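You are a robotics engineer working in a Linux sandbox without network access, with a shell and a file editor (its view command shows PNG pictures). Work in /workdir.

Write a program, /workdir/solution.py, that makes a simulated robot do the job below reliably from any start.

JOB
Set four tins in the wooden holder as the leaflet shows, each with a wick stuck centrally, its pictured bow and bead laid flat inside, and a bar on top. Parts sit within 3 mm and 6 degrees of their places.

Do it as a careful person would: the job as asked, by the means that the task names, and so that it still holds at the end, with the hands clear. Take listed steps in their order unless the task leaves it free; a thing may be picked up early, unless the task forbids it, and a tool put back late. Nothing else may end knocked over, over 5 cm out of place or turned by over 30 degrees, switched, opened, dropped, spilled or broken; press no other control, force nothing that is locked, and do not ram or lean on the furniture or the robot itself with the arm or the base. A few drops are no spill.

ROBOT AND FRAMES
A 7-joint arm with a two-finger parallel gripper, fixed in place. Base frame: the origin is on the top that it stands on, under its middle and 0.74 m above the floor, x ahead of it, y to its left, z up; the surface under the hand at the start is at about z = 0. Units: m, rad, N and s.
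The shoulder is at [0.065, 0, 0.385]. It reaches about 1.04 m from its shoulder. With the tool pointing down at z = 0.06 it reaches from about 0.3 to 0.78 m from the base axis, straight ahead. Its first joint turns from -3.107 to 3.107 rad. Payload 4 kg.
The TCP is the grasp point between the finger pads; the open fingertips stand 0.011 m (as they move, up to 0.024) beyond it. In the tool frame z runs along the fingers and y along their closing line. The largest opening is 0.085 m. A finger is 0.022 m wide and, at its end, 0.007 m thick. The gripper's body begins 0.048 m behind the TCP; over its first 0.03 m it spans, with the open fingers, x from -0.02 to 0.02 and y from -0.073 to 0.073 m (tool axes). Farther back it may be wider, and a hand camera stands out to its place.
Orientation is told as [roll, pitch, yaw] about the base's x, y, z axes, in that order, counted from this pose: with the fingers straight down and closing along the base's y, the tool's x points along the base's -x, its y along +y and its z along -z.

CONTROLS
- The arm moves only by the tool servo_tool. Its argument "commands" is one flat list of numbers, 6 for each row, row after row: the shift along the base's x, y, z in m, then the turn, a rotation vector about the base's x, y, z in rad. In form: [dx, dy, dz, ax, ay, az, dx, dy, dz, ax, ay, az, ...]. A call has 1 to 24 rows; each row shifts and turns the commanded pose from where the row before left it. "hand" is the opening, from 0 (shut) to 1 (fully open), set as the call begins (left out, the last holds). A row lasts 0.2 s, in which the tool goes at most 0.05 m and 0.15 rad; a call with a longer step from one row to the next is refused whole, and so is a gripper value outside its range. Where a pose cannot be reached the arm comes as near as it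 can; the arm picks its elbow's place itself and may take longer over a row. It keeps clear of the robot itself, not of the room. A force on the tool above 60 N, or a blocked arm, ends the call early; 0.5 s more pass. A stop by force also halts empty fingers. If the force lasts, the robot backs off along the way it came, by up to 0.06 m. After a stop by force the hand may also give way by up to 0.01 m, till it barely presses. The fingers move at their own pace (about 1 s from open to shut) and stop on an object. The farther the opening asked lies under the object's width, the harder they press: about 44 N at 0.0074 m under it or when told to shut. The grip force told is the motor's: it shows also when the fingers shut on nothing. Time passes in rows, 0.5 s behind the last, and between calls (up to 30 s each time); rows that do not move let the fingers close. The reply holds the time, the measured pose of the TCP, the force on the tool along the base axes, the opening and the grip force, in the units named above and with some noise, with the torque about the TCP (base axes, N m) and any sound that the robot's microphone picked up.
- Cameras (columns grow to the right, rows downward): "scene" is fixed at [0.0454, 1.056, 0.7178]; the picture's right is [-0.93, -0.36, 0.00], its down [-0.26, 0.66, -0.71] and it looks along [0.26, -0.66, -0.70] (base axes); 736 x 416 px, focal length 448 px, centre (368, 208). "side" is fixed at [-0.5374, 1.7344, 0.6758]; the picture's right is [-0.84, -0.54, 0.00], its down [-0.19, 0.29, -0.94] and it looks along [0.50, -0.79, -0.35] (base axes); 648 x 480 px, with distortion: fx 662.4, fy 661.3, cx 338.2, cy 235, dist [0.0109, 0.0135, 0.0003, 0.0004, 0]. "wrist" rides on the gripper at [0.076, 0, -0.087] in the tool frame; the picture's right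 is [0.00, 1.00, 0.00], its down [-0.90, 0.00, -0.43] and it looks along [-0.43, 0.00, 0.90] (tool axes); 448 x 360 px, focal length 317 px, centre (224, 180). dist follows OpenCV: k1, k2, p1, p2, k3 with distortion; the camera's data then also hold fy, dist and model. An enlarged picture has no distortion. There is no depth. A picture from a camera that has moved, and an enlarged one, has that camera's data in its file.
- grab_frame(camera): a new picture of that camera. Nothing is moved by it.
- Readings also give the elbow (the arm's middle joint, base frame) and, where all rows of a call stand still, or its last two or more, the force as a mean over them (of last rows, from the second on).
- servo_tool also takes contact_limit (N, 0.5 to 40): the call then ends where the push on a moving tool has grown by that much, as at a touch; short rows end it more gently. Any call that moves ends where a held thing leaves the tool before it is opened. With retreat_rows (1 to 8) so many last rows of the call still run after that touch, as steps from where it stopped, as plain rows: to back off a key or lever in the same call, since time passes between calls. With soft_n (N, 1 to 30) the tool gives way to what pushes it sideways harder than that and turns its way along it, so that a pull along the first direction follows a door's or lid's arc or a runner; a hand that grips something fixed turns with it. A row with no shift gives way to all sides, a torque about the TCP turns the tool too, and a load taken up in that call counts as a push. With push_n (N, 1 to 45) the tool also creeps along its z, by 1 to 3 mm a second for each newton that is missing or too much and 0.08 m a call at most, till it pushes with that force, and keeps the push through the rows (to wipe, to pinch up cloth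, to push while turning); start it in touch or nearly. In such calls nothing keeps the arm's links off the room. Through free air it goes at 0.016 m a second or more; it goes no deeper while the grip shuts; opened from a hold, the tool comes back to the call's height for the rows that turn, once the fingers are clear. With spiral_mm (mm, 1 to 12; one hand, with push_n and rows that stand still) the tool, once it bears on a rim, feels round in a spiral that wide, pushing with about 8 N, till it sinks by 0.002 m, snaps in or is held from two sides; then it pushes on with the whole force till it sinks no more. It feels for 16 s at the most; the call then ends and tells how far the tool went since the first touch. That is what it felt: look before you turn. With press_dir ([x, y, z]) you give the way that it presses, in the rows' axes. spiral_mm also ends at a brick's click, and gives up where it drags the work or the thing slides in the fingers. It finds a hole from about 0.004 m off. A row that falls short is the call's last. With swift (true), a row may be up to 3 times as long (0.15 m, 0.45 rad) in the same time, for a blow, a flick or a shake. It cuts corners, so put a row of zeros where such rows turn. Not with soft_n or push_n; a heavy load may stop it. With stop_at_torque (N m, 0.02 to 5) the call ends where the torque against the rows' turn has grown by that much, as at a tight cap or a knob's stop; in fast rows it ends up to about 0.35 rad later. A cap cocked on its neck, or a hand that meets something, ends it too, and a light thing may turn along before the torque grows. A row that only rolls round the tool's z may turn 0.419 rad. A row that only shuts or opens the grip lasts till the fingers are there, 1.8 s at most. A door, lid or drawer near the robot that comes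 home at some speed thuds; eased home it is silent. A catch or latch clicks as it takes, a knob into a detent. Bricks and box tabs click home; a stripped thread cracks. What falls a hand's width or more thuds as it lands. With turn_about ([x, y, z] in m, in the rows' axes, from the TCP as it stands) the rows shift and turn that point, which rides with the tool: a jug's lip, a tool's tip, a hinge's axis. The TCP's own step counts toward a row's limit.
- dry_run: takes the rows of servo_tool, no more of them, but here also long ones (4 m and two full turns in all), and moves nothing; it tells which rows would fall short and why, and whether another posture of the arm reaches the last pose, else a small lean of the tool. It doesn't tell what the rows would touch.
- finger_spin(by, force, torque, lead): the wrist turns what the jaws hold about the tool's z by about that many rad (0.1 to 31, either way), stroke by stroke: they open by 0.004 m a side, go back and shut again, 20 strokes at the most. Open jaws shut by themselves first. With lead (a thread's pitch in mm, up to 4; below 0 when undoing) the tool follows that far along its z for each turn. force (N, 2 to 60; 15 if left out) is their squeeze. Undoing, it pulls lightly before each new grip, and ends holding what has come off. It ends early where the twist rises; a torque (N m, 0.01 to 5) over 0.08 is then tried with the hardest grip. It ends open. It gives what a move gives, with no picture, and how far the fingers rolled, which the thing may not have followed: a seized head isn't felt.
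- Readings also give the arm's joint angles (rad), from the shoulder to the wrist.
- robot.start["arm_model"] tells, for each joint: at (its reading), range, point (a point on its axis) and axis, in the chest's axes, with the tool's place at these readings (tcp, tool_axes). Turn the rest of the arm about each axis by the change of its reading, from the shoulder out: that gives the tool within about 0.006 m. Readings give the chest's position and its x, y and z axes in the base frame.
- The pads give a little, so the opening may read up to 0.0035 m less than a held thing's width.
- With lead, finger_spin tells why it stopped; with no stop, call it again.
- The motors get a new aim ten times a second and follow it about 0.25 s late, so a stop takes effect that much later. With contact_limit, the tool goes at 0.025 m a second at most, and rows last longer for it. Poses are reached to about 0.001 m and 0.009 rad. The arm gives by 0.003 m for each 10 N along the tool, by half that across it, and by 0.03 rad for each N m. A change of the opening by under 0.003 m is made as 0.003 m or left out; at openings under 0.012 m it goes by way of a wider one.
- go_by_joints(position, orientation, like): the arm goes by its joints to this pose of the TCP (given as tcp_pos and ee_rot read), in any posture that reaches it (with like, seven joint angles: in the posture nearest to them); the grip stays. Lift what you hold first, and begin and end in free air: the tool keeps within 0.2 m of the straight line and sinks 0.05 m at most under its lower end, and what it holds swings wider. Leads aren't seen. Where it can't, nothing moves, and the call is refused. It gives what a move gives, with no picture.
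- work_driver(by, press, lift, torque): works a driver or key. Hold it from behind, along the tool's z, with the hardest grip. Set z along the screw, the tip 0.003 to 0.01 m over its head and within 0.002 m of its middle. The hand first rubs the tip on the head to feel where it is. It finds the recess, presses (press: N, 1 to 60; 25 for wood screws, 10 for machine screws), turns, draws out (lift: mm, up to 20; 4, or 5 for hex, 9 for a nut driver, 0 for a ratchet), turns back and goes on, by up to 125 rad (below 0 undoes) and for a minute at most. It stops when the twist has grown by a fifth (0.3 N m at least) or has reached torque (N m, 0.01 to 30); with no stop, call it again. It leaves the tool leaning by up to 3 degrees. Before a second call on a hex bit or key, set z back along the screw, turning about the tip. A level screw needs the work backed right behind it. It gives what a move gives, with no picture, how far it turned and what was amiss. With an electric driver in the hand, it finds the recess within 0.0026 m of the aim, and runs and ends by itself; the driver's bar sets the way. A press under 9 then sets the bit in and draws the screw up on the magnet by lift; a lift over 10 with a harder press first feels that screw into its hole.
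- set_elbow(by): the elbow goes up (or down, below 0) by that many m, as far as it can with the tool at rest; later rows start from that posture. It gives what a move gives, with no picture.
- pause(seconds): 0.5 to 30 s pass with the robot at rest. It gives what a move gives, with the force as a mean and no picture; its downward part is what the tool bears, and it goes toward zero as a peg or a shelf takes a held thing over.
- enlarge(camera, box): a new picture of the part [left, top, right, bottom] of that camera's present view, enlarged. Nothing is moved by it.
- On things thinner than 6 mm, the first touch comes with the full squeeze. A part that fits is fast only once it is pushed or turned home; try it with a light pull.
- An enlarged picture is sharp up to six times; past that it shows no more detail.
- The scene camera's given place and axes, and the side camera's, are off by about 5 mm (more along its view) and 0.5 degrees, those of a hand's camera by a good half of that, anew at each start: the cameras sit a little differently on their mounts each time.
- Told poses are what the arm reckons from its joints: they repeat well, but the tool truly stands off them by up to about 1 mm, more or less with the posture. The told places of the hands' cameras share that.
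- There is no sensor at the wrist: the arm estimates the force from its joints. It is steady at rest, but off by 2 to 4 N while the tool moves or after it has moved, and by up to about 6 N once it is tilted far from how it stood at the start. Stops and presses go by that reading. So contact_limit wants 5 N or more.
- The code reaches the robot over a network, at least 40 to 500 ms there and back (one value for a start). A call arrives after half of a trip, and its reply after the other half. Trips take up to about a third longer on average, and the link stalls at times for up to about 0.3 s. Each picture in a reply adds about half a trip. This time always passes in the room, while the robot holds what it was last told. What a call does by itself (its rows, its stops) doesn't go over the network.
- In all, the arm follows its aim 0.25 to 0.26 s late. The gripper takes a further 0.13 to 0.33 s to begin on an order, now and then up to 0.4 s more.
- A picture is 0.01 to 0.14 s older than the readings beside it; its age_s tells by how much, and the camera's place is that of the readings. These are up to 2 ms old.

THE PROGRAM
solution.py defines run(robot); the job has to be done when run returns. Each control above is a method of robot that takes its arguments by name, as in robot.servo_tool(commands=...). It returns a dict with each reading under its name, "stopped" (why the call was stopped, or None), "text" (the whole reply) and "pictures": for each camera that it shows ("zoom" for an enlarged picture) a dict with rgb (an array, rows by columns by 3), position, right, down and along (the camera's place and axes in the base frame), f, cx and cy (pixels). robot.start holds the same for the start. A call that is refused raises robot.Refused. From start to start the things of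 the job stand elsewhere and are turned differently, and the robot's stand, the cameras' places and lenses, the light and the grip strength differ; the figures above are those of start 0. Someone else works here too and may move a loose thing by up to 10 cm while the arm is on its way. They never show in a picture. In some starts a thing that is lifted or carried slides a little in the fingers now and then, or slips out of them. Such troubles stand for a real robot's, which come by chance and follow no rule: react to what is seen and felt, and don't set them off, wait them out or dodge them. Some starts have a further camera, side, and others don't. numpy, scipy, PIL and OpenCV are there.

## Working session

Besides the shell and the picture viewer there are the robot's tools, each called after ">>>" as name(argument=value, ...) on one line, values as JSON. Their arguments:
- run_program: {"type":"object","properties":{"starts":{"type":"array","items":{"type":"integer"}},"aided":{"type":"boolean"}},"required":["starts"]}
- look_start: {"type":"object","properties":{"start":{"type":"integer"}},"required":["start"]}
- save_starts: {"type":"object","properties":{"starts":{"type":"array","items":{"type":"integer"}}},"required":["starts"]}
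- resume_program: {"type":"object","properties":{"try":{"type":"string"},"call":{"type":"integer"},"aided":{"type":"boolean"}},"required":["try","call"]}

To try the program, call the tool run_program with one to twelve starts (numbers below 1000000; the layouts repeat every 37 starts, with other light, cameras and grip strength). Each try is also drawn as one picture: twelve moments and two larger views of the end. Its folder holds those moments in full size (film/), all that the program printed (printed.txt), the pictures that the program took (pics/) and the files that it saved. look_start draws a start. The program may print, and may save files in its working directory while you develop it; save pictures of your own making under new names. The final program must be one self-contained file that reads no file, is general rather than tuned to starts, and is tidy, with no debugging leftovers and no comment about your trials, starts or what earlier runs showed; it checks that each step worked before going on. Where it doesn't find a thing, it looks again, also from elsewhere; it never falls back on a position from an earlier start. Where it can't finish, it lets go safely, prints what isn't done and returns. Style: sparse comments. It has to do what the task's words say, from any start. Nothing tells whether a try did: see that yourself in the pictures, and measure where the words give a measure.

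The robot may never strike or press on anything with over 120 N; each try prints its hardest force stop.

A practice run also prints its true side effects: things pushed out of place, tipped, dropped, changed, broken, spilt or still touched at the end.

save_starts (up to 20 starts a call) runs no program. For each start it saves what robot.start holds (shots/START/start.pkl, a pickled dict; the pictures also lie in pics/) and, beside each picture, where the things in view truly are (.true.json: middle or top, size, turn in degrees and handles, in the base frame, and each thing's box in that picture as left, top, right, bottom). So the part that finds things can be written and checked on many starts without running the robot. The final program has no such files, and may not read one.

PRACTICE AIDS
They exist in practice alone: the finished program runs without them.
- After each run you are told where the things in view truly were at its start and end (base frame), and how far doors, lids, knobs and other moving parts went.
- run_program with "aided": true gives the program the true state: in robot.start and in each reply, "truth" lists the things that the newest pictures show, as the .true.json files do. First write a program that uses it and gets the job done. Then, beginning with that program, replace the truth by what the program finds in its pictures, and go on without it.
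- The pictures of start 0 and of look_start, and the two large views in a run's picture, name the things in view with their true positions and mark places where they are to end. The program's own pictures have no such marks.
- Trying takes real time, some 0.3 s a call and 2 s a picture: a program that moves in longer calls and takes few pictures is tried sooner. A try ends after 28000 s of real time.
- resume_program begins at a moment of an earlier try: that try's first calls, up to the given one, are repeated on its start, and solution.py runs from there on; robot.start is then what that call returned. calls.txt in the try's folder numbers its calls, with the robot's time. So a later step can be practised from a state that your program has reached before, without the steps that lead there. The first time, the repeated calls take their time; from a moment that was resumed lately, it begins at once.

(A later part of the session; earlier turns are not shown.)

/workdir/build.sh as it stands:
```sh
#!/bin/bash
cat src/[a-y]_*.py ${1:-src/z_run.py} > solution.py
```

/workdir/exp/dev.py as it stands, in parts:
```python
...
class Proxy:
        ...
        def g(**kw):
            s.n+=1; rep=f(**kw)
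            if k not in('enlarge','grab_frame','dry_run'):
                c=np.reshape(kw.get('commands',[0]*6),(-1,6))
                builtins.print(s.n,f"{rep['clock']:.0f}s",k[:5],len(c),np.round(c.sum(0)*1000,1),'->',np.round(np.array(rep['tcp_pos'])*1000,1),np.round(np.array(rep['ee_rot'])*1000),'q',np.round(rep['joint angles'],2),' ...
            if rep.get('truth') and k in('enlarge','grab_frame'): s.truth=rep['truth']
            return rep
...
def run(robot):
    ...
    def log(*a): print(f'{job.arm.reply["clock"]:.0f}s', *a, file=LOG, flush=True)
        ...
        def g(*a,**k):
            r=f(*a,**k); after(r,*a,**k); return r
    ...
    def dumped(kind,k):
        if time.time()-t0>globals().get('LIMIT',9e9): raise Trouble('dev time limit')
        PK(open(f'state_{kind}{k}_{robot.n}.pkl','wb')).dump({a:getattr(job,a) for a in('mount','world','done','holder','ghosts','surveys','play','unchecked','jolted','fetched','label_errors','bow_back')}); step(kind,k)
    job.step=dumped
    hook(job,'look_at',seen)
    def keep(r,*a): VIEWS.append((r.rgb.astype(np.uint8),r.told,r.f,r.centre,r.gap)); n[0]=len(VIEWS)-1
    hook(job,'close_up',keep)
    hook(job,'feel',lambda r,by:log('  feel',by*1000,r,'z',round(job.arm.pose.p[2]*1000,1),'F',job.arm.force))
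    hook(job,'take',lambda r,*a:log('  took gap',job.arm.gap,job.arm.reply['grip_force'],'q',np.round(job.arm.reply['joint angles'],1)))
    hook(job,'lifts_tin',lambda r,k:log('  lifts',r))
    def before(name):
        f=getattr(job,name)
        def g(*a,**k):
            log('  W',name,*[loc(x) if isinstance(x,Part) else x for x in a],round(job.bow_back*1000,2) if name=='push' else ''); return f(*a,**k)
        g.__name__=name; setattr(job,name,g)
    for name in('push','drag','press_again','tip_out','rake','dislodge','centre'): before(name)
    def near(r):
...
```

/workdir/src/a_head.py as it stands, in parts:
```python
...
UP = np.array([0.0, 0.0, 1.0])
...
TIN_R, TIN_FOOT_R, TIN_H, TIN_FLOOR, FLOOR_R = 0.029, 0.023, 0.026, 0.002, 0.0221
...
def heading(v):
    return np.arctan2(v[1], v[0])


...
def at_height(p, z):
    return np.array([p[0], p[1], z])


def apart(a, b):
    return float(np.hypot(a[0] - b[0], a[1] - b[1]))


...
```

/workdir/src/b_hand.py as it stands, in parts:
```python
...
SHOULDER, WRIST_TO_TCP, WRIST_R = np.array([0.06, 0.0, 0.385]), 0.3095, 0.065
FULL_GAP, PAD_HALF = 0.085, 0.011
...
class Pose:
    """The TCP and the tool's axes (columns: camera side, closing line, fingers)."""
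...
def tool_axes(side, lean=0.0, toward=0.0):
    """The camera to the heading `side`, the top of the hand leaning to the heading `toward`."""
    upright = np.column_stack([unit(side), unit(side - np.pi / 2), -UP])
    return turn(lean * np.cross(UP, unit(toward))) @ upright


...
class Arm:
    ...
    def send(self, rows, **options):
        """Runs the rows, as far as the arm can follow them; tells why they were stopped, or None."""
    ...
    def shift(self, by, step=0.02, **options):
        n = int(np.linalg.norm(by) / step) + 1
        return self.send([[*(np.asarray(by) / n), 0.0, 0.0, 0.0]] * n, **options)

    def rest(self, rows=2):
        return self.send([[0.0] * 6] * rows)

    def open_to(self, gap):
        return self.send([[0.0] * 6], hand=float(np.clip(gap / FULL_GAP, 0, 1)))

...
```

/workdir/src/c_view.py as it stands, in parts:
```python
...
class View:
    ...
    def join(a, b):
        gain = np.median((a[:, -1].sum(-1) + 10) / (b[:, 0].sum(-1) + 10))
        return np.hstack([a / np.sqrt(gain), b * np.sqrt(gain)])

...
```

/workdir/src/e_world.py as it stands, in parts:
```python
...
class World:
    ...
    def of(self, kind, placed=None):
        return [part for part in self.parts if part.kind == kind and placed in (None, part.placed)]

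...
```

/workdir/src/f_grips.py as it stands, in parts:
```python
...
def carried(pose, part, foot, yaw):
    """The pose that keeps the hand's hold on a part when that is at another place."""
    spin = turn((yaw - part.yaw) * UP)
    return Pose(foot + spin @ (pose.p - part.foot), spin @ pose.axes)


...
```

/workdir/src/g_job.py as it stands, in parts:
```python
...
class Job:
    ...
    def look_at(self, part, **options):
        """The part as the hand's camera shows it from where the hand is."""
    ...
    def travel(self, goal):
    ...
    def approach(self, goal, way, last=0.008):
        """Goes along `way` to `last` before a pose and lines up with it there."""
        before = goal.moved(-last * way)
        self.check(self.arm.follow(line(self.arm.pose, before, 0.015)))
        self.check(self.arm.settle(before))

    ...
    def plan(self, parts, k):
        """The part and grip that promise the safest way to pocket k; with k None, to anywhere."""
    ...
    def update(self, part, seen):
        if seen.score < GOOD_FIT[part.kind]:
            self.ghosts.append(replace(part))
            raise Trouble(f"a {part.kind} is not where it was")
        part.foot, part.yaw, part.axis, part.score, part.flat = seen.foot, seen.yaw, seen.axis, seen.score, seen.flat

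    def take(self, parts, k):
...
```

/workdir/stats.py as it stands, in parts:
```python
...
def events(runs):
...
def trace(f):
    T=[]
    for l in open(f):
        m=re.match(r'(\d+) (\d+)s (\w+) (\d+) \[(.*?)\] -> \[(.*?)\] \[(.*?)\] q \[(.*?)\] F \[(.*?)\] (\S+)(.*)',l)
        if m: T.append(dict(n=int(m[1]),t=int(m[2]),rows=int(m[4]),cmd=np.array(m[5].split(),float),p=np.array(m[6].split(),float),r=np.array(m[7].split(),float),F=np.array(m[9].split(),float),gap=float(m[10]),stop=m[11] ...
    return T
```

View /tmp/a.png

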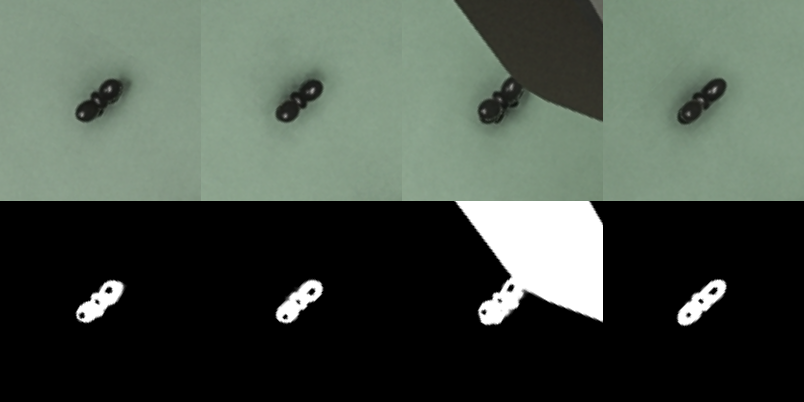

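```bash
cd /workdir && cat > beads.py <<'E'
from stats import *
import pickle
def go(runs):
  for r,t,k,acts,a,b in events(runs):
    if acts and acts[-1]=='bead' and 'bead' in b and 'bow' in a:
        T=trace(f'runs/{r}/trace.txt'); t=int(t[:-1])
        i=max(j for j,x in enumerate(T) if x['t']<=t and abs(x['cmd'][2]-5.5)<0.01)
        L=[l for l in open(f'runs/{r}/log.txt') if l[0].isdigit() and t-40<int(l.split('s')[0])<=t and 'look #' in l]
        tin=np.array(re.search(r'tin \[(.*?)\]',[l for l in L if ' tin [' in l][-1])[1].split(),float)
        hb=[l for l in L if ' bead [' in l][-1]; d=np.array(re.search(r' d \[(.*?)\]',hb)[1].split(),float)
        m=[l for l in open(f'runs/{r}/log.txt') if 'mount' in l][-1]; g=re.search(r'mount \[(.*?)\] \[(.*?)\] (\S+)',m)
        lev=float(g[1].split()[6]); o=np.array(g[2].split(),float); y=np.radians(float(g[3])); R=np.array([[np.cos(y),np.sin(y)],[-np.sin(y),np.cos(y)]])
        j=i-1
        while T[j-1]['gap']>0.0145: j-=1
        pre=T[j-1]; post=T[i-1]
        rel=R@(pre['p'][:2]-o[:2])-tin[:2]
        dF=post['F']-pre['F']; mv=R@(post['p']-pre['p'])[:2]
        f=lambda v:'(%4.1f,%4.1f)'%tuple(v[:2])
        print(r[-7:],t,k,'tcp',f(rel),'z%.1f'%(pre['p'][2]-lev),'gap %.1f>%.1f>%.1f'%(pre['gap']*1e3,post['gap']*1e3,T[i+1]['gap']*1e3),'d',f(d),'wick',f(a['wick']-a['tin']),'dtin',f(b['tin']-a['tin']),'dwick',f(b['wick']-b['tin']-a['wick']+a['tin']),'dbow',f(b['bow']-b['tin']-a['bow']+a['tin']),'bead',f(b['bead']-b['tin']),'TIP' if b['bead'][3]>9 else '')
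if __name__=='__main__': go(sys.argv[1:])
E
python beads.py 095
```

```text
_start1 1729 0 tcp (-4.9, 0.7) z42.5 gap 12.9>16.8>12.9 d (-0.4,-0.5) wick (-2.2, 0.3) dtin ( 0.1,-0.0) dwick (-0.0,-0.0) dbow ( 0.0,-0.0) bead (-14.2,-0.4) 
start14 1015 0 tcp (-7.3, 0.1) z41.2 gap 13.3>17.2>14.0 d ( 0.7,-0.4) wick (-2.7, 0.4) dtin (-0.0,-0.1) dwick ( 0.2, 0.1) dbow ( 0.1, 0.6) bead (-15.0,-0.2) 
start14 1060 1 tcp (-5.8, 0.1) z42.6 gap 12.9>16.8>12.9 d ( 0.1, 0.0) wick (-2.2, 0.5) dtin (-0.2,-0.2) dwick (-0.1,-0.0) dbow ( 1.0,-0.1) bead (-14.3, 0.6) 
start14 1095 2 tcp (-5.7, 0.3) z41.5 gap 12.9>16.8>12.9 d ( 1.1,-0.8) wick (-1.3, 0.4) dtin (-0.3, 0.5) dwick ( 0.0, 0.0) dbow ( 0.3, 0.4) bead (-13.7,-0.5) 
start14 1139 3 tcp (-5.8, 0.8) z42.6 gap 12.5>16.4>12.5 d ( 0.5,-0.4) wick (-2.0, 0.3) dtin ( 0.1, 0.0) dwick ( 0.5,-0.6) dbow ( 1.4,-0.3) bead (-14.2, 0.4) 
start14 1325 3 tcp (-6.2, 0.7) z41.5 gap 12.9>16.8>12.9 d ( 1.1,-0.7) wick (-1.9,-0.1) dtin ( 0.1,-0.0) dwick (-0.1,-0.0) dbow ( 0.1, 0.1) bead (-13.6, 0.2) 
start16 1172 0 tcp (-4.5, 0.5) z42.4 gap 12.5>16.3>12.5 d (-0.6,-0.2) wick (-2.0, 0.1) dtin ( 0.1,-0.1) dwick (-0.1,-0.2) dbow ( 0.0,-0.0) bead (-14.3, 1.0) 
start16 1280 1 tcp (-4.8, 0.2) z42.1 gap 13.7>17.1>13.3 d (-0.3, 0.2) wick (-2.1,-0.2) dtin ( 0.3,-0.1) dwick (-0.1,-0.2) dbow ( 0.6,-0.5) bead (-13.9, 1.6) 
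start16 1437 1 tcp (-4.7, 0.4) z41.8 gap 13.7>17.1>13.3 d (-0.9,-0.4) wick (-2.1,-0.2) dtin ( 0.2, 0.1) dwick (-0.1,-0.0) dbow ( 0.4, 0.4) bead (-15.3, 4.7) TIP
start16 1754 1 tcp (-5.0,-0.1) z42.1 gap 13.7>17.5>13.7 d (-0.8, 0.3) wick (-2.9,-0.1) dtin ( 0.2, 0.1) dwick (-0.3, 0.2) dbow (-0.1, 0.0) bead (-14.6, 0.6) 
start16 1803 2 tcp (-5.0,-1.0) z42.0 gap 13.3>17.1>13.3 d (-0.1, 1.1) wick (-1.8,-0.0) dtin (-0.4,-0.7) dwick (-0.1,-0.0) dbow ( 0.3, 0.1) bead (-13.6, 1.5) Traceback (most recent call last):
  File "/workdir/beads.py", line 20, in <module>
    if __name__=='__main__': go(sys.argv[1:])
                             ~~^^^^^^^^^^^^^^
  File "/workdir/beads.py", line 9, in go
    tin=np.array(re.search(r'tin \[(.*?)\]',[l for l in L if ' tin [' in l][-1])[1].split(),float)
                                            ~~~~~~~~~~~~~~~~~~~~~~~~~~~~~~~^^^^
IndexError: list index out of range
```

```bash
cd /workdir && sed -i 's/t-40<int/t-70<int/' beads.py && python beads.py 095 | tail -n +12; python - <<'E'
from stats import *
T=trace('runs/095_start18/trace.txt')
for t in T:
    if 1166<=t['t']<=1180: print(t['n'],t['t'],t['rows'],t['cmd'][:3],t['p'],t['F'],t['gap'],t['stop'][:30])
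E
```

```text
start16 1935 3 tcp (-5.8,-0.1) z41.8 gap 13.3>17.1>13.3 d (-0.8, 0.4) wick (-2.0, 0.2) dtin (-0.2,-0.3) dwick (-0.0, 0.0) dbow ( 1.4, 0.1) bead (-14.7, 0.9) 
start16 2063 3 tcp (-4.2, 1.0) z41.6 gap 13.3>16.7>12.9 d (-1.0,-0.6) wick (-1.9, 0.2) dtin ( 0.1,-0.0) dwick ( 0.1, 0.1) dbow (-0.0, 0.0) bead (-13.6, 1.7) 
start18 1110 0 tcp (-6.7, 0.3) z41.1 gap 12.8>16.8>12.8 d ( 0.4,-0.2) wick (-2.1, 0.5) dtin ( 0.1,-0.1) dwick (-0.0,-0.0) dbow ( 0.1,-0.0) bead (-14.2, 1.3) 
start18 1146 1 tcp (-5.7, 0.6) z41.6 gap 12.8>16.4>13.6 d ( 1.1,-0.2) wick (-1.6, 0.1) dtin (-0.0, 0.0) dwick ( 0.0,-0.1) dbow (-0.0,-0.0) bead (-14.4,-0.1) 
start18 1184 2 tcp (-6.3, 0.1) z42.8 gap 12.8>16.8>13.6 d ( 0.9,-0.2) wick (-1.8, 0.4) dtin (-0.7, 0.1) dwick (-0.1,-0.1) dbow ( 0.2,-0.1) bead (-15.5,-3.7) TIP
start18 1320 2 tcp (-6.6, 0.5) z41.3 gap 12.8>16.8>12.8 d ( 1.6,-0.2) wick (-1.8, 0.5) dtin (-0.5,-0.0) dwick ( 0.0,-0.0) dbow ( 0.6,-0.3) bead (-15.8,-2.5) TIP
start18 1494 2 tcp (-6.1, 0.0) z41.7 gap 13.2>16.8>12.8 d ( 0.9,-0.5) wick (-1.8, 0.5) dtin ( 0.4, 0.2) dwick ( 0.1, 0.0) dbow ( 0.1, 0.1) bead (-14.7,-0.5) 
start18 1531 3 tcp (-6.6,-0.3) z42.4 gap 13.2>16.8>12.8 d ( 1.3, 0.1) wick (-1.7, 0.4) dtin ( 0.1, 0.1) dwick (-0.0, 0.0) dbow ( 0.1, 0.1) bead (-14.3, 0.3) 
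_start4 943 0 tcp (-5.0,-0.7) z41.9 gap 13.3>17.1>13.3 d ( 0.4, 0.5) wick (-1.5, 1.9) dtin (-0.1,-0.1) dwick ( 0.0, 0.0) dbow (-0.0, 0.0) bead (-13.8, 0.1) 
_start4 982 1 tcp (-5.3, 0.2) z42.2 gap 13.3>17.1>13.3 d (-0.1,-0.2) wick (-2.1,-0.0) dtin (-0.6,-0.2) dwick ( 0.2, 0.2) dbow ( 0.8, 0.9) bead (-15.7, 2.6) TIP
_start4 1293 1 tcp (-5.5,-0.0) z42.2 gap 12.9>16.7>12.9 d (-0.8, 0.3) wick (-1.8, 0.0) dtin ( 0.7,-0.2) dwick ( 0.1,-0.0) dbow ( 0.1, 0.1) bead (-15.1, 0.7) 
_start4 1328 2 tcp (-5.5,-0.2) z41.7 gap 13.3>17.1>13.3 d ( 0.4, 0.5) wick (-1.7, 1.2) dtin ( 0.1, 0.0) dwick ( 0.0,-0.0) dbow ( 0.3, 0.4) bead (-13.5,-0.4) 
_start4 1362 3 tcp (-4.8,-0.9) z42.1 gap 13.3>17.1>13.3 d (-0.1, 0.6) wick (-1.8,-0.0) dtin (-0.5,-0.3) dwick (-0.0,-0.0) dbow ( 0.2, 0.5) bead (-15.9,-2.9) TIP
_start4 1497 3 tcp (-5.0,-0.6) z42.3 gap 13.3>17.1>13.3 d (-0.6, 0.8) wick (-1.9, 0.0) dtin ( 0.1, 0.0) dwick ( 0.1,-0.0) dbow ( 0.0,-0.0) bead (-14.8,-0.5) 
926 1166 13 [-22.5 149.1  26.6] [328.  405.7 103.6] [0. 1. 1.] 0.0128  
929 1167 1 [0.2 0.7 0. ] [327.1 407.  103.5] [0. 1. 1.] 0.0128  
930 1169 6 [  1.1  -0.6 -62.4] [328.3 406.8  41.7] [0. 0. 1.] 0.0128  
931 1170 1 [-0.  -0.2 -0.3] [328.4 406.5  40.8] [-0.  0.  1.] 0.0128  
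932 1171 1 [-1.8 -0.1  0. ] [326.6 406.5  41.7] [0. 1. 1.] 0.0128  
933 1172 1 [0. 0. 0.] [327.2 405.6  40.7] [0. 1. 1.] 0.0168  
934 1173 1 [0. 0. 0.] [327.2 405.6  40.7] [0. 0. 1.] 0.0168  
935 1174 3 [ 0.5 -0.   5.5] [327.3 406.   46.6] [ 1. -0.  0.] 0.0168  
936 1176 1 [0. 0. 0.] [327.3 406.   46.6] [ 0. -0.  0.] 0.0136  
937 1178 9 [ 0.  0. 65.] [327.7 406.3 111.9] [ 1. -0.  1.] 0.0136  
938 1180 1 [0. 0. 0.] [327.7 406.3 111.5] [ 1. -1.  1.] 0.0852  
```

```bash
cd /workdir && sed -n '932,935p' runs/095_start18/calls.txt; python - <<'E'
import re
s=open('beads.py').read()
s=s.replace("f=lambda v","C=open(f'runs/{r}/calls.txt').read().split('\\n'); tm={int(re.findall(r'\\d+',c)[0]):float(re.findall(r'\\d+\\.\\d+',c)[0]) for c in C if re.findall(r'\\d+\\.\\d+',c) and c.strip()[0].isdigit()}; dur=[round(tm[T[q]['n']]-tm[T[q]['n']-1],1) for q in (j,j+1,i+1)]; zs=[round(float(T[q]['p'][2]-lev),1) for q in range(j-3,j+1)]\n        f=lambda v")
s=s.replace("'tcp',f(rel),'z%.1f'%(pre['p'][2]-lev),","dur,zs,'mv',f(mv),").replace("'d',f(d),'wick',f(a['wick']-a['tin']),","").replace("'dwick',f(b['wick']-b['tin']-a['wick']+a['tin']),","").replace("'gap %.1f>%.1f>%.1f'%(pre['gap']*1e3,post['gap']*1e3,T[i+1]['gap']*1e3),","")
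open('beads2.py','w').write(s)
E
python beads2.py 095
```

```text
932 1170.8 s servo_tool
933 1172.3 s servo_tool
934 1173.1 s servo_tool
935 1174.4 s servo_tool
_start1 1729 0 [1.8, 1.1, 1.6] [104.3, 42.0, 42.5, 42.2] mv ( 0.2,-0.2) dtin ( 0.1,-0.0) dbow ( 0.0,-0.0) bead (-14.2,-0.4) 
start14 1015 0 [1.2, 0.8, 1.3] [41.5, 41.4, 41.2, 41.4] mv ( 0.1, 0.2) dtin (-0.0,-0.1) dbow ( 0.1, 0.6) bead (-15.0,-0.2) 
start14 1060 1 [1.2, 0.8, 1.3] [42.1, 41.9, 42.6, 42.6] mv (-0.1,-0.1) dtin (-0.2,-0.2) dbow ( 1.0,-0.1) bead (-14.3, 0.6) 
start14 1095 2 [1.3, 0.8, 1.3] [104.3, 41.8, 41.5, 41.6] mv ( 0.1, 0.1) dtin (-0.3, 0.5) dbow ( 0.3, 0.4) bead (-13.7,-0.5) 
start14 1139 3 [1.0, 0.8, 1.3] [42.6, 42.6, 42.6, 42.6] mv ( 0.1,-0.1) dtin ( 0.1, 0.0) dbow ( 1.4,-0.3) bead (-14.2, 0.4) 
start14 1325 3 [1.5, 0.8, 1.3] [103.7, 41.4, 41.5, 41.5] mv ( 0.1, 0.0) dtin ( 0.1,-0.0) dbow ( 0.1, 0.1) bead (-13.6, 0.2) 
start16 1172 0 [1.5, 1.2, 1.7] [104.3, 42.1, 42.4, 42.4] mv ( 0.1, 0.1) dtin ( 0.1,-0.1) dbow ( 0.0,-0.0) bead (-14.3, 1.0) 
start16 1280 1 [1.6, 1.3, 1.6] [42.1, 42.2, 42.1, 42.2] mv ( 0.1, 0.1) dtin ( 0.3,-0.1) dbow ( 0.6,-0.5) bead (-13.9, 1.6) 
start16 1437 1 [1.8, 1.3, 1.6] [42.3, 42.1, 41.8, 41.9] mv ( 0.1, 0.0) dtin ( 0.2, 0.1) dbow ( 0.4, 0.4) bead (-15.3, 4.7) TIP
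start16 1754 1 [1.6, 1.2, 1.7] [103.8, 42.0, 42.1, 42.0] mv ( 0.1,-0.1) dtin ( 0.2, 0.1) dbow (-0.1, 0.0) bead (-14.6, 0.6) 
start16 1803 2 [1.5, 1.2, 1.7] [42.1, 41.9, 42.0, 42.0] mv (-0.0, 0.1) dtin (-0.4,-0.7) dbow ( 0.3, 0.1) bead (-13.6, 1.5) 
start16 1935 3 [1.6, 1.1, 1.7] [42.9, 41.5, 41.8, 41.7] mv ( 0.1, 0.1) dtin (-0.2,-0.3) dbow ( 1.4, 0.1) bead (-14.7, 0.9) 
start16 2063 3 [1.5, 1.2, 1.8] [41.6, 41.6, 41.6, 41.5] mv ( 0.0, 0.0) dtin ( 0.1,-0.0) dbow (-0.0, 0.0) bead (-13.6, 1.7) 
start18 1110 0 [1.3, 0.8, 1.3] [42.2, 41.4, 41.1, 41.3] mv ( 0.5, 0.3) dtin ( 0.1,-0.1) dbow ( 0.1,-0.0) bead (-14.2, 1.3) 
start18 1146 1 [1.2, 0.8, 1.3] [104.4, 41.9, 41.6, 41.6] mv ( 0.0, 0.0) dtin (-0.0, 0.0) dbow (-0.0,-0.0) bead (-14.4,-0.1) 
start18 1184 2 [1.5, 0.8, 1.3] [42.8, 41.9, 42.8, 41.8] mv ( 0.6,-0.9) dtin (-0.7, 0.1) dbow ( 0.2,-0.1) bead (-15.5,-3.7) TIP
start18 1320 2 [1.6, 0.8, 1.3] [41.4, 41.5, 41.3, 41.2] mv ( 0.1, 0.0) dtin (-0.5,-0.0) dbow ( 0.6,-0.3) bead (-15.8,-2.5) TIP
start18 1494 2 [1.2, 0.9, 1.3] [41.8, 41.7, 41.7, 41.7] mv ( 0.3, 0.0) dtin ( 0.4, 0.2) dbow ( 0.1, 0.1) bead (-14.7,-0.5) 
start18 1531 3 [1.2, 0.9, 1.3] [103.7, 42.0, 42.4, 42.4] mv (-0.1,-0.0) dtin ( 0.1, 0.1) dbow ( 0.1, 0.1) bead (-14.3, 0.3) 
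_start4 943 0 [1.2, 0.8, 1.3] [42.6, 41.5, 41.9, 42.0] mv ( 0.2, 0.0) dtin (-0.1,-0.1) dbow (-0.0, 0.0) bead (-13.8, 0.1) 
_start4 982 1 [1.5, 0.8, 1.4] [104.3, 42.0, 42.2, 42.1] mv ( 0.0, 0.0) dtin (-0.6,-0.2) dbow ( 0.8, 0.9) bead (-15.7, 2.6) TIP
_start4 1293 1 [1.2, 0.9, 1.3] [41.3, 41.7, 42.2, 42.4] mv ( 0.3, 0.0) dtin ( 0.7,-0.2) dbow ( 0.1, 0.1) bead (-15.1, 0.7) 
_start4 1328 2 [1.2, 0.8, 1.3] [104.6, 41.7, 41.7, 41.8] mv ( 0.2, 0.1) dtin ( 0.1, 0.0) dbow ( 0.3, 0.4) bead (-13.5,-0.4) 
_start4 1362 3 [1.5, 0.8, 1.3] [41.5, 42.3, 42.1, 42.1] mv ( 0.0, 0.0) dtin (-0.5,-0.3) dbow ( 0.2, 0.5) bead (-15.9,-2.9) TIP
_start4 1497 3 [1.2, 0.8, 1.3] [42.4, 42.3, 42.3, 42.2] mv (-0.2,-0.5) dtin ( 0.1, 0.0) dbow ( 0.0,-0.0) bead (-14.8,-0.5) 
```

```bash
cd /workdir && ls runs/095_start7/state_tin0* && cat res1.sh && cat > exp/swing.py <<'E'
def experiment(job, log):
    job.world.palette.holder=job.holder
    arm=job.arm
    part,grip=job.plan(job.world.of('bead',placed=False),None)
    arm.open_to(grip.wide); job.travel(grip.hover)
    planned=replace(part); job.update(part,job.look_at(part))
    pose=carried(grip.pose,planned,at_height(part.foot,planned.foot[2]),part.yaw)
    job.approach(pose,-UP,0.0)
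    for sq in (0.0105,0.0124):
        for by in (2.6,3.2,3.7,4.0,4.4,4.8):
            out=[]
            for n in range(6):
                arm.open_to(sq); arm.rest(2); g=arm.gap; f=arm.reply['grip_force']; t=arm.reply['clock']
                arm.open_to(g+by/1000); out.append(f"{g*1e3:.1f}>{arm.gap*1e3:.1f} {arm.reply['clock']-t:.1f}s")
                arm.open_to(0.022)
            print(sq,by,f,' | '.join(out))
    arm.shift(0.05*UP)
E
./res1.sh exp/swing.py runs/095_start7/state_tin0_*.pkl
```

```text
runs/095_start7/state_tin0_132.pkl
#!/bin/bash
# res1.sh EXPFILE statefile...
./build.sh exp/dev.py; cat $1 >> solution.py; echo 'STATES={}' >> solution.py; shift
for f in "$@"; do n=${f##*_}; n=${n%.pkl}; d=$(dirname $f)
python - >> solution.py <<P
import zlib,base64,re
t=[l for l in open('$d/trace.txt') if int(l.split()[0])<=$n][-1].split()[1][:-1]
print('STATES[%s]='%t,base64.b64encode(zlib.compress(open('$f','rb').read())))
P
done; ls -la solution.py
-rw-r--r-- 1 agent agent 645584 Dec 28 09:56 solution.py
```

>>> resume_program(try="095_start7", call=132)

```text
start 7: the program ran to its end; ended at 511 s after 297 calls; force stops 0; side effects: none; picture: runs/096_start7/film.png
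truly, at the start (base frame, m): unwicked tin middle [0.147, 0.636, 0.013], turned 106.0 degrees; tabbed wick middle [0.111, 0.25, 0.027], turned 172.0 degrees; puffy black bow middle [0.251, 0.247, 0.008], turned -80.0 degrees; large yellow bead middle [0.209, 0.201, 0.011], turned -90.0 degrees; wick bar middle [0.351, 0.48, 0.006], turned 100.0 degrees; unwicked tin middle [0.489, 0.673, 0.013], turned 3.0 degrees; tabbed wick middle [0.366, 0.173, 0.027], turned 12.0 degrees; puffy red bow middle [0.167, 0.247, 0.008], turned -105.0 degrees; large green bead middle [0.293, 0.201, 0.011], turned -90.0 degrees; wick bar middle [0.253, 0.562, 0.006], turned 114.0 degrees; unwicked tin middle [0.093, 0.33, 0.013], turned -83.0 degrees; tabbed wick middle [0.179, 0.135, 0.007], turned 0.0 degrees; puffy blue bow middle [0.293, 0.247, 0.008], turned -90.0 degrees; large pink bead middle [0.167, 0.201, 0.011], turned -90.0 degrees; wick bar middle [0.069, 0.717, 0.006], turned 166.0 degrees; unwicked tin middle [0.06, 0.42, 0.013], turned 48.0 degrees
truly, at the end (base frame, m): unwicked tin middle [0.147, 0.636, 0.013], turned 106.0 degrees; tabbed wick middle [0.111, 0.25, 0.027], turned 172.0 degrees; puffy black bow middle [0.251, 0.247, 0.008], turned -80.0 degrees; large yellow bead middle [0.209, 0.201, 0.011], turned -90.0 degrees; wick bar middle [0.351, 0.48, 0.006], turned 100.0 degrees; unwicked tin middle [0.489, 0.673, 0.013], turned 3.0 degrees; tabbed wick middle [0.366, 0.173, 0.027], turned 12.0 degrees; puffy red bow middle [0.167, 0.247, 0.008], turned -105.0 degrees; large green bead middle [0.293, 0.202, 0.011], turned -78.0 degrees; wick bar middle [0.253, 0.562, 0.006], turned 114.0 degrees; unwicked tin middle [0.093, 0.33, 0.013], turned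 -83.0 degrees; tabbed wick middle [0.179, 0.135, 0.007], turned 0.0 degrees; puffy blue bow middle [0.293, 0.247, 0.008], turned -90.0 degrees; large pink bead middle [0.167, 0.201, 0.011], turned -90.0 degrees; wick bar middle [0.069, 0.717, 0.006], turned 166.0 degrees; unwicked tin middle [0.06, 0.42, 0.013], turned 48.0 degrees
0.0105 2.6 17.6 13.1>16.1 1.2s | 13.1>16.1 1.3s | 13.1>16.1 1.3s | 13.1>16.1 1.3s | 13.1>16.1 1.2s | 13.1>16.1 1.3s
0.0105 3.2 18.9 13.1>16.1 1.5s | 13.1>16.1 1.5s | 13.1>16.1 1.3s | 13.1>16.1 1.2s | 13.1>16.1 1.2s | 13.1>16.1 1.5s
0.0105 3.7 17.0 13.1>17.3 1.5s | 13.1>16.8 1.6s | 13.1>16.8 1.2s | 12.4>16.3 1.1s | 12.4>16.3 1.1s | 12.9>16.3 1.1s
0.0105 4.0 16.3 12.9>16.8 1.1s | 12.9>16.8 1.2s | 12.9>16.8 1.0s | 12.9>16.8 1.2s | 12.9>16.8 1.4s | 12.9>16.8 1.0s
0.0105 4.4 16.6 12.9>16.8 1.2s | 12.4>16.3 1.0s | 12.4>16.3 1.0s | 12.4>16.3 1.2s | 12.9>17.7 1.1s | 12.9>17.9 1.2s
0.0105 4.8 16.8 12.9>17.9 1.2s | 12.9>17.7 1.0s | 12.9>17.9 1.0s | 12.4>17.3 0.9s | 12.4>17.7 1.2s | 12.4>17.7 1.2s
0.0124 2.6 0.1 12.9>15.6 1.3s | 12.9>15.6 1.3s | 12.9>15.6 1.3s | 12.9>15.6 1.3s | 12.9>15.6 1.3s | 12.9>15.6 1.3s
0.0124 3.2 0.0 12.9>15.6 1.3s | 12.9>15.6 1.3s | 12.9>15.6 1.3s | 12.9>15.6 1.3s | 12.9>15.6 1.3s | 12.9>15.6 1.3s
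0.0124 3.7 0.1 12.9>16.8 1.2s | 12.9>16.8 1.3s | 12.9>16.8 1.3s | 12.9>16.8 1.4s | 12.9>16.8 1.3s | 12.9>16.8 1.3s
0.0124 4.0 0.1 12.9>16.8 1.1s | 12.9>16.8 1.1s | 12.9>16.8 0.9s | 12.9>16.8 1.0s | 12.9>16.8 1.2s | 12.9>16.8 1.2s
0.0124 4.4 0.0 12.9>17.7 1.2s | 12.9>17.7 1.0s | 12.9>17.7 1.0s | 12.9>17.7 1.2s | 12.9>17.7 1.2s | 12.9>17.7 0.9s
0.0124 4.8 0.0 12.9>17.7 1.1s | 12.9>17.7 1.2s | 12.9>17.7 1.0s | 12.9>17.7 1.2s | 12.9>17.7 1.2s | 12.9>17.7 1.3s
Not done: tin 1, tin 2, tin 3, tin 4, wick 1, wick 2, wick 3, wick 4, bow 1, bow 2, bow 3, bow 4, bead 1, bead 2, bead 3, bead 4, bar 1, bar 2, bar 3, bar 4
real 101
```

```bash
cd /workdir && cat > exp/swing.py <<'E'
def experiment(job, log):
    job.world.palette.holder=job.holder
    arm=job.arm
    part,grip=job.plan(job.world.of('bead',placed=False),None)
    arm.open_to(grip.wide); job.travel(grip.hover)
    planned=replace(part); job.update(part,job.look_at(part))
    pose=carried(grip.pose,planned,at_height(part.foot,planned.foot[2]),part.yaw)
    pose=Pose(at_height(part.middle,pose.p[2]-0.002),pose.axes)
    job.approach(pose,-UP,0.0)
    for sq in (0.0105,):
        for by in (1.6,2.6,3.2,4.0,4.3,4.6):
            out=[]
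            for n in range(12):
                arm.open_to(sq); arm.rest(1); g=arm.gap; f=arm.reply['grip_force']; t=arm.reply['clock']
                arm.send([[0,0,0.0001*(-1)**n,0,0,0]],hand=(g+by/1000)/FULL_GAP); a=arm.gap; t=arm.reply['clock']-t; arm.rest(1)
                out.append(f"{g*1e3:.1f}>{a*1e3:.1f}>{arm.gap*1e3:.1f}/{t:.1f}")
            print(sq,by,f,' '.join(out))
    arm.open_to(0.022); arm.shift(0.05*UP)
E
./res1.sh exp/swing.py runs/095_start7/state_tin0_*.pkl
```

```text
-rw-r--r-- 1 agent agent 645723 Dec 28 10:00 solution.py
```

>>> resume_program(try="095_start7", call=132)

```text
start 7: the program ran to its end; ended at 481 s after 299 calls; force stops 0; side effects: none; picture: runs/097_start7/film.png
truly, at the start (base frame, m): unwicked tin middle [0.147, 0.636, 0.013], turned 106.0 degrees; tabbed wick middle [0.111, 0.25, 0.027], turned 172.0 degrees; puffy black bow middle [0.251, 0.247, 0.008], turned -80.0 degrees; large yellow bead middle [0.209, 0.201, 0.011], turned -90.0 degrees; wick bar middle [0.351, 0.48, 0.006], turned 100.0 degrees; unwicked tin middle [0.489, 0.673, 0.013], turned 3.0 degrees; tabbed wick middle [0.366, 0.173, 0.027], turned 12.0 degrees; puffy red bow middle [0.167, 0.247, 0.008], turned -105.0 degrees; large green bead middle [0.293, 0.201, 0.011], turned -90.0 degrees; wick bar middle [0.253, 0.562, 0.006], turned 114.0 degrees; unwicked tin middle [0.093, 0.33, 0.013], turned -83.0 degrees; tabbed wick middle [0.179, 0.135, 0.007], turned 0.0 degrees; puffy blue bow middle [0.293, 0.247, 0.008], turned -90.0 degrees; large pink bead middle [0.167, 0.201, 0.011], turned -90.0 degrees; wick bar middle [0.069, 0.717, 0.006], turned 166.0 degrees; unwicked tin middle [0.06, 0.42, 0.013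], turned 48.0 degrees
truly, at the end (base frame, m): unwicked tin middle [0.147, 0.636, 0.013], turned 106.0 degrees; tabbed wick middle [0.111, 0.25, 0.027], turned 172.0 degrees; puffy black bow middle [0.251, 0.247, 0.008], turned -80.0 degrees; large yellow bead middle [0.209, 0.201, 0.011], turned -90.0 degrees; wick bar middle [0.351, 0.48, 0.006], turned 100.0 degrees; unwicked tin middle [0.489, 0.673, 0.013], turned 3.0 degrees; tabbed wick middle [0.366, 0.173, 0.027], turned 12.0 degrees; puffy red bow middle [0.167, 0.247, 0.008], turned -105.0 degrees; large green bead middle [0.294, 0.203, 0.011], turned -78.0 degrees; wick bar middle [0.253, 0.562, 0.006], turned 114.0 degrees; unwicked tin middle [0.093, 0.33, 0.013], turned -83.0 degrees; tabbed wick middle [0.179, 0.135, 0.007], turned 0.0 degrees; puffy blue bow middle [0.293, 0.247, 0.008], turned -90.0 degrees; large pink bead middle [0.167, 0.201, 0.011], turned -90.0 degrees; wick bar middle [0.069, 0.717, 0.006], turned 166.0 degrees; unwicked tin middle [0.06, 0.42, 0.013], turned 48.0 degrees
0.0105 1.6 17.2 14.5>16.1>16.1/1.3 14.5>16.1>16.1/1.3 14.5>16.1>16.1/1.3 14.5>16.1>16.1/1.3 14.5>16.1>16.1/1.3 14.5>16.1>16.1/1.3 14.5>16.3>16.3/1.3 14.5>16.3>16.3/1.3 14.5>16.3>16.3/1.2 14.5>16.3>16.3/1.2 14.5>16.3>16.3/1.2 14.5>16.3>16.3/1.3
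0.0105 2.6 17.2 14.5>17.3>17.3/1.3 14.0>16.8>16.8/1.3 14.0>16.8>16.8/1.3 14.0>16.8>16.8/1.3 14.0>16.8>16.8/1.3 14.0>16.8>16.8/1.3 14.0>16.8>16.8/1.3 14.0>16.8>16.8/1.3 14.0>16.8>16.8/1.3 14.0>16.8>16.8/1.3 14.0>16.8>16.8/1.3 14.0>16.8>16.8/1.3
0.0105 3.2 19.1 14.0>16.8>16.8/1.2 14.0>17.3>17.3/1.1 14.0>17.3>17.3/1.5 14.0>17.3>17.3/1.5 14.0>17.3>17.3/1.6 13.6>16.8>16.8/1.5 14.0>16.8>16.8/1.6 14.0>16.8>16.8/1.2 14.0>16.8>16.8/1.2 14.0>16.8>16.8/1.2 14.0>16.8>16.8/1.2 14.0>16.8>16.8/1.2
0.0105 4.0 17.5 14.0>17.9>17.9/1.5 14.0>17.9>17.9/1.5 14.0>17.9>17.9/1.2 14.0>17.9>17.9/1.2 14.0>17.9>17.9/1.1 13.6>17.7>17.7/1.5 13.6>17.7>17.7/1.3 13.6>17.7>17.7/1.0 13.6>17.7>17.7/1.5 13.6>17.7>17.7/1.5 13.6>17.7>17.7/1.2 13.6>17.7>17.7/1.2
0.0105 4.3 17.9 13.6>17.9>17.9/1.2 13.6>17.7>17.7/1.4 13.6>17.9>17.9/1.5 13.6>17.9>17.9/1.5 13.6>17.9>17.9/1.5 14.0>17.9>17.9/1.2 14.0>17.9>17.9/1.2 14.0>17.9>17.9/1.2 14.0>17.9>17.9/1.2 14.0>17.9>17.9/1.1 14.0>17.9>17.9/1.2 14.0>17.9>17.9/1.2
0.0105 4.6 18.9 14.0>17.9>17.9/1.2 13.6>18.9>18.9/1.1 13.6>18.9>18.9/1.5 13.6>18.9>18.9/1.2 13.6>17.7>17.7/1.4 13.6>17.7>17.7/1.5 13.6>17.7>17.7/1.5 13.6>17.9>17.9/1.0 13.6>17.9>17.9/1.3 13.6>17.7>17.7/1.2 13.6>17.9>17.9/1.1 14.0>18.9>18.9/1.3
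Not done: tin 1, tin 2, tin 3, tin 4, wick 1, wick 2, wick 3, wick 4, bow 1, bow 2, bow 3, bow 4, bead 1, bead 2, bead 3, bead 4, bar 1, bar 2, bar 3, bar 4
real 101
```

```bash
cd /workdir && cat > exp/swing.py <<'E'
def experiment(job, log):
    job.world.palette.holder=job.holder
    arm=job.arm
    tin=min(job.world.of('tin'),key=lambda t:abs(apart(t.foot,SHOULDER)-0.45))
    job.take(job.world.of('bead',placed=False),None)
    axes=tool_axes(heading(tin.foot-SHOULDER)); y=axes[:,1]
    z=tin.foot[2]+TIN_FLOOR+0.0005+job.grip.pose.p[2]-job.held.foot[2]
    job.travel(Pose(at_height(tin.foot,z+0.06),axes)); job.update(tin,job.look_at(tin))
    job.approach(Pose(at_height(tin.foot,z),axes),-UP,0.0); job.held=None
    arm.open_to(0.019); arm.shift(-0.002*UP); arm.open_to(0.0105);arm.open_to(0.019); arm.shift(0.007*y,0.001)
    job.update(tin,job.look_at(tin))
    for by in (4.0,2.6,4.6,3.2):
        out=[]
        for n in range(12):
            arm.open_to(0.0105); arm.rest(1); g=arm.gap; job.update(tin,job.look_at(tin)); was=tin.foot; t=arm.reply['clock']
            arm.rest(1); t=arm.reply['clock']
            arm.open_to(g+by/1000); t=arm.reply['clock']-t
            job.update(tin,job.look_at(tin)); d=(tin.foot-was)@y
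            out.append(f"{g*1e3:.1f}>{arm.gap*1e3:.1f}/{t:.1f}s:{d*1000:.1f}")
            if d>0.0003: arm.shift((d+0.0005)*y,0.001)
        print(by,' '.join(out))
    arm.shift(0.05*UP)
E
./res1.sh exp/swing.py runs/095_start7/state_tin0_*.pkl
```

```text
-rw-r--r-- 1 agent agent 645984 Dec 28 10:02 solution.py
```

>>> resume_program(try="095_start7", call=132)

```text
start 7: the program ran to its end; ended at 425 s after 329 calls; force stops 0; side effects: none; picture: runs/098_start7/film.png
truly, at the start (base frame, m): unwicked tin middle [0.147, 0.636, 0.013], turned 106.0 degrees; tabbed wick middle [0.111, 0.25, 0.027], turned 172.0 degrees; puffy black bow middle [0.251, 0.247, 0.008], turned -80.0 degrees; large yellow bead middle [0.209, 0.201, 0.011], turned -90.0 degrees; wick bar middle [0.351, 0.48, 0.006], turned 100.0 degrees; unwicked tin middle [0.489, 0.673, 0.013], turned 3.0 degrees; tabbed wick middle [0.366, 0.173, 0.027], turned 12.0 degrees; puffy red bow middle [0.167, 0.247, 0.008], turned -105.0 degrees; large green bead middle [0.293, 0.201, 0.011], turned -90.0 degrees; wick bar middle [0.253, 0.562, 0.006], turned 114.0 degrees; unwicked tin middle [0.093, 0.33, 0.013], turned -83.0 degrees; tabbed wick middle [0.179, 0.135, 0.007], turned 0.0 degrees; puffy blue bow middle [0.293, 0.247, 0.008], turned -90.0 degrees; large pink bead middle [0.167, 0.201, 0.011], turned -90.0 degrees; wick bar middle [0.069, 0.717, 0.006], turned 166.0 degrees; unwicked tin middle [0.06, 0.42, 0.013], turned 48.0 degrees
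truly, at the end (base frame, m): unwicked tin middle [0.147, 0.636, 0.013], turned 106.0 degrees; tabbed wick middle [0.111, 0.25, 0.027], turned 172.0 degrees; puffy black bow middle [0.251, 0.247, 0.008], turned -80.0 degrees; large yellow bead middle [0.209, 0.201, 0.011], turned -90.0 degrees; wick bar middle [0.351, 0.48, 0.006], turned 100.0 degrees; unwicked tin middle [0.489, 0.673, 0.013], turned 3.0 degrees; tabbed wick middle [0.366, 0.173, 0.027], turned 12.0 degrees; puffy red bow middle [0.167, 0.247, 0.008], turned -105.0 degrees; large green bead middle [0.094, 0.414, 0.009], turned -49.0 degrees; wick bar middle [0.253, 0.562, 0.006], turned 114.0 degrees; unwicked tin middle [0.093, 0.33, 0.013], turned -83.0 degrees; tabbed wick middle [0.179, 0.135, 0.007], turned 0.0 degrees; puffy blue bow middle [0.293, 0.247, 0.008], turned -90.0 degrees; large pink bead middle [0.167, 0.201, 0.011], turned -90.0 degrees; wick bar middle [0.069, 0.717, 0.006], turned 166.0 degrees; unwicked tin middle [0.092, 0.421, 0.013], turned 38.0 degrees
4.0 14.5>19.1/1.2s:0.3 14.5>17.9/1.5s:0.0 14.5>18.4/1.5s:1.2 14.5>18.4/1.2s:0.1 14.7>18.4/1.4s:0.0 14.5>18.4/1.5s:0.5 14.5>18.4/1.2s:-0.0 14.5>18.4/1.4s:1.6 12.9>16.8/1.2s:0.1 12.9>16.3/1.2s:-0.1 12.9>16.8/1.0s:0.1 12.9>16.8/1.0s:0.1
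2.6 12.9>16.1/1.3s:0.7 12.9>16.1/1.3s:0.1 12.9>16.1/1.3s:-0.1 13.1>16.1/1.3s:0.1 13.1>16.1/1.3s:1.3 14.5>17.3/1.3s:1.5 14.5>17.3/1.3s:0.8 14.5>17.7/1.3s:1.3 14.5>17.3/1.2s:2.2 14.0>16.1/1.3s:0.0 14.5>17.3/1.3s:-0.1 14.5>17.3/1.3s:0.0
4.6 14.0>18.9/1.1s:0.0 14.0>18.9/1.2s:-0.0 14.0>19.1/1.2s:-0.0 14.0>19.1/1.2s:0.0 14.0>19.1/1.2s:0.6 14.5>19.1/1.2s:0.0 14.5>19.1/1.2s:0.0 14.5>19.1/1.3s:0.1 14.5>19.1/1.2s:-0.0 14.5>19.1/1.2s:0.1 14.5>19.1/1.2s:0.0 14.0>18.9/1.2s:-0.0
3.2 14.0>16.8/1.5s:0.8 14.0>17.3/1.5s:0.0 14.0>17.3/1.2s:0.0 14.0>17.3/1.5s:1.1 14.0>17.3/1.5s:0.6 14.5>17.9/1.2s:0.7 14.5>17.3/1.2s:0.8 14.5>17.3/1.2s:1.3 14.5>17.7/1.5s:2.1 14.5>17.3/1.2s:0.2 14.5>17.3/1.2s:-0.0 14.5>17.3/1.2s:-0.0
Not done: tin 1, tin 2, tin 3, tin 4, wick 1, wick 2, wick 3, wick 4, bow 1, bow 2, bow 3, bow 4, bead 1, bead 2, bead 3, bead 4, bar 1, bar 2, bar 3, bar 4
real 111
```

```bash
cd /workdir && python - <<'E'
s=open('exp/swing.py').read()
s=s.replace("for by in (4.0,2.6,4.6,3.2):","for sq,by in ((0.0123,3.1),(0.0123,4.0),(0.0123,2.0),(0.0105,4.7)):").replace("range(12)","range(18)")
s=s.replace("arm.open_to(0.0105); arm.rest(1); g=arm.gap;","arm.open_to(sq); arm.rest(1); g=arm.gap; f=arm.reply['grip_force'];").replace("print(by,","print(sq,by,").replace('f"{g*1e3:.1f}>','f"{f:.0f}N {g*1e3:.1f}>')
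s=s.replace("if d>0.0003: arm.shift((d+0.0005)*y,0.001)","if d>0.0003: arm.shift((d+0.0003)*y,0.001)\n            elif n%4==3: arm.shift(0.0005*y)")
open('exp/swing.py','w').write(s)
E
./res1.sh exp/swing.py runs/095_start7/state_tin0_*.pkl
```

```text
-rw-r--r-- 1 agent agent 646103 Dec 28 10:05 solution.py
```

>>> resume_program(try="095_start7", call=132)

```text
start 7: the program ran to its end; ended at 571 s after 478 calls; force stops 0; side effects: none; picture: runs/099_start7/film.png
truly, at the start (base frame, m): unwicked tin middle [0.147, 0.636, 0.013], turned 106.0 degrees; tabbed wick middle [0.111, 0.25, 0.027], turned 172.0 degrees; puffy black bow middle [0.251, 0.247, 0.008], turned -80.0 degrees; large yellow bead middle [0.209, 0.201, 0.011], turned -90.0 degrees; wick bar middle [0.351, 0.48, 0.006], turned 100.0 degrees; unwicked tin middle [0.489, 0.673, 0.013], turned 3.0 degrees; tabbed wick middle [0.366, 0.173, 0.027], turned 12.0 degrees; puffy red bow middle [0.167, 0.247, 0.008], turned -105.0 degrees; large green bead middle [0.293, 0.201, 0.011], turned -90.0 degrees; wick bar middle [0.253, 0.562, 0.006], turned 114.0 degrees; unwicked tin middle [0.093, 0.33, 0.013], turned -83.0 degrees; tabbed wick middle [0.179, 0.135, 0.007], turned 0.0 degrees; puffy blue bow middle [0.293, 0.247, 0.008], turned -90.0 degrees; large pink bead middle [0.167, 0.201, 0.011], turned -90.0 degrees; wick bar middle [0.069, 0.717, 0.006], turned 166.0 degrees; unwicked tin middle [0.06, 0.42, 0.013], turned 48.0 degrees
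truly, at the end (base frame, m): unwicked tin middle [0.147, 0.636, 0.013], turned 106.0 degrees; tabbed wick middle [0.111, 0.25, 0.027], turned 172.0 degrees; puffy black bow middle [0.251, 0.247, 0.008], turned -80.0 degrees; large yellow bead middle [0.209, 0.201, 0.011], turned -90.0 degrees; wick bar middle [0.351, 0.48, 0.006], turned 100.0 degrees; unwicked tin middle [0.489, 0.673, 0.013], turned 3.0 degrees; tabbed wick middle [0.366, 0.173, 0.027], turned 12.0 degrees; puffy red bow middle [0.167, 0.247, 0.008], turned -105.0 degrees; large green bead middle [0.116, 0.433, 0.01], turned -27.0 degrees; wick bar middle [0.253, 0.562, 0.006], turned 114.0 degrees; unwicked tin middle [0.093, 0.33, 0.013], turned -83.0 degrees; tabbed wick middle [0.179, 0.135, 0.007], turned 0.0 degrees; puffy blue bow middle [0.293, 0.247, 0.008], turned -90.0 degrees; large pink bead middle [0.167, 0.201, 0.011], turned -90.0 degrees; wick bar middle [0.069, 0.717, 0.006], turned 166.0 degrees; unwicked tin middle [0.108, 0.419, 0.013], turned 60.0 degrees
0.0123 3.1 18N 14.5>17.3/1.2s:-0.0 19N 14.5>17.3/1.5s:-0.0 18N 14.5>17.7/1.2s:-0.0 18N 14.5>17.7/1.0s:0.2 19N 14.5>17.7/1.2s:0.7 18N 14.5>17.7/1.1s:0.0 18N 14.5>17.7/1.2s:0.0 19N 14.5>17.7/1.3s:1.8 19N 14.5>17.3/1.4s:2.0 20N 14.5>17.3/1.0s:-0.0 19N 14.5>17.3/1.1s:1.7 18N 14.5>17.3/1.5s:1.1 18N 14.5>17.7/1.2s:-0.0 19N 14.5>17.7/1.4s:1.4 19N 14.7>17.7/1.5s:1.8 19N 14.5>17.7/1.5s:2.0 20N 14.5>17.7/1.3s:1.7 19N 14.5>17.3/1.2s:0.1
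0.0123 4.0 19N 14.5>18.4/1.1s:-0.0 19N 14.5>17.9/1.4s:0.7 18N 14.5>18.4/1.4s:0.0 19N 14.5>17.9/1.7s:1.0 19N 14.5>18.4/1.5s:-0.1 19N 14.5>18.4/1.4s:1.4 18N 14.5>18.4/1.5s:1.4 20N 14.5>17.9/1.2s:-0.1 18N 14.5>17.9/1.2s:1.0 19N 14.5>17.9/1.2s:1.1 17N 14.5>18.4/1.1s:0.1 19N 14.5>18.4/1.1s:0.0 19N 14.5>17.9/1.2s:-0.1 19N 14.5>18.4/1.5s:1.5 18N 14.5>18.4/1.1s:0.0 19N 14.5>18.4/1.2s:-0.0 19N 14.5>18.4/1.2s:-0.0 19N 14.0>17.9/1.5s:0.9
0.0123 2.0 19N 14.5>16.3/1.3s:1.5 19N 14.5>16.1/1.3s:1.7 19N 14.5>16.3/1.3s:0.0 19N 14.5>16.3/1.3s:2.4 19N 14.5>16.1/1.3s:2.1 19N 14.5>16.3/1.2s:-0.0 20N 14.0>16.1/1.4s:1.2 16N 14.0>16.1/1.2s:0.4 19N 14.5>16.3/1.2s:2.3 20N 14.5>16.3/1.3s:0.0 19N 14.5>16.3/1.3s:0.1 19N 14.5>15.2/1.3s:0.7 17N 14.5>16.1/1.3s:0.8 19N 14.5>16.1/1.3s:1.8 19N 14.5>16.1/1.3s:0.9 18N 14.5>16.1/1.7s:-0.1 18N 14.5>16.1/1.7s:0.3 18N 14.5>16.1/1.3s:2.0
Stopping: a tin is not where it was
Not done: tin 1, tin 2, tin 3, tin 4, wick 1, wick 2, wick 3, wick 4, bow 1, bow 2, bow 3, bow 4, bead 1, bead 2, bead 3, bead 4, bar 1, bar 2, bar 3, bar 4
real 203
```

```bash
cd /workdir && cat > exp/swing.py <<'E'
def experiment(job, log):
    job.world.palette.holder=job.holder
    arm=job.arm
    tin=min(job.world.of('tin'),key=lambda t:abs(apart(t.foot,SHOULDER)-0.45))
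    job.take(job.world.of('bead',placed=False),None)
    axes=tool_axes(heading(tin.foot-SHOULDER)); x,y=axes[:,0],axes[:,1]
    z=tin.foot[2]+TIN_FLOOR+0.0008+job.grip.pose.p[2]-job.held.foot[2]
    job.travel(Pose(at_height(tin.foot,z+0.06),axes)); job.update(tin,job.look_at(tin))
    job.approach(Pose(at_height(tin.foot,z),axes),-UP,0.0); job.held=None
    arm.open_to(0.022); arm.shift(-0.003*UP); z=arm.pose.p[2]
    res={}
    for n in range(54):
        mode=n%3
        arm.open_to(0.0105); arm.shift(0.0015*UP); g=arm.gap
        if g<0.0125: print('lost bead'); break
        arm.shift(((tin.foot-arm.pose.p)@x)*x+((tin.foot-arm.pose.p)@y+0.0075)*y,0.001); p=arm.pose.p
        arm.shift(-0.0031*y,0.001); s=(p-arm.pose.p)@y
        job.update(tin,job.look_at(tin)); was=tin.foot; rel=(p-was)@y; arm.rest(1); t=arm.reply['clock']
        if mode==0: arm.open_to(g+0.004)
        elif mode==1: arm.send([[*(0.0012*x),0,0,0],[*(-0.0012*x),0,0,0]],hand=(g+0.004)/FULL_GAP)
        else: arm.open_to(g+0.005)
        t=arm.reply['clock']-t; a=arm.gap; arm.rest(2)
        job.update(tin,job.look_at(tin)); d=(tin.foot-was)@y
        res.setdefault(mode,[]).append(f"r{rel*1e3:.1f} s{s*1e3:.1f} {a*1e3:.1f}>{arm.gap*1e3:.1f}/{t:.1f}s:{d*1000:.1f}")
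        arm.shift((z-arm.pose.p[2])*UP)
    for m in res: print(m,' | '.join(res[m]))
    arm.shift(0.05*UP)
E
./res1.sh exp/swing.py runs/095_start7/state_tin0_*.pkl
```

```text
-rw-r--r-- 1 agent agent 646294 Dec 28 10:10 solution.py
```

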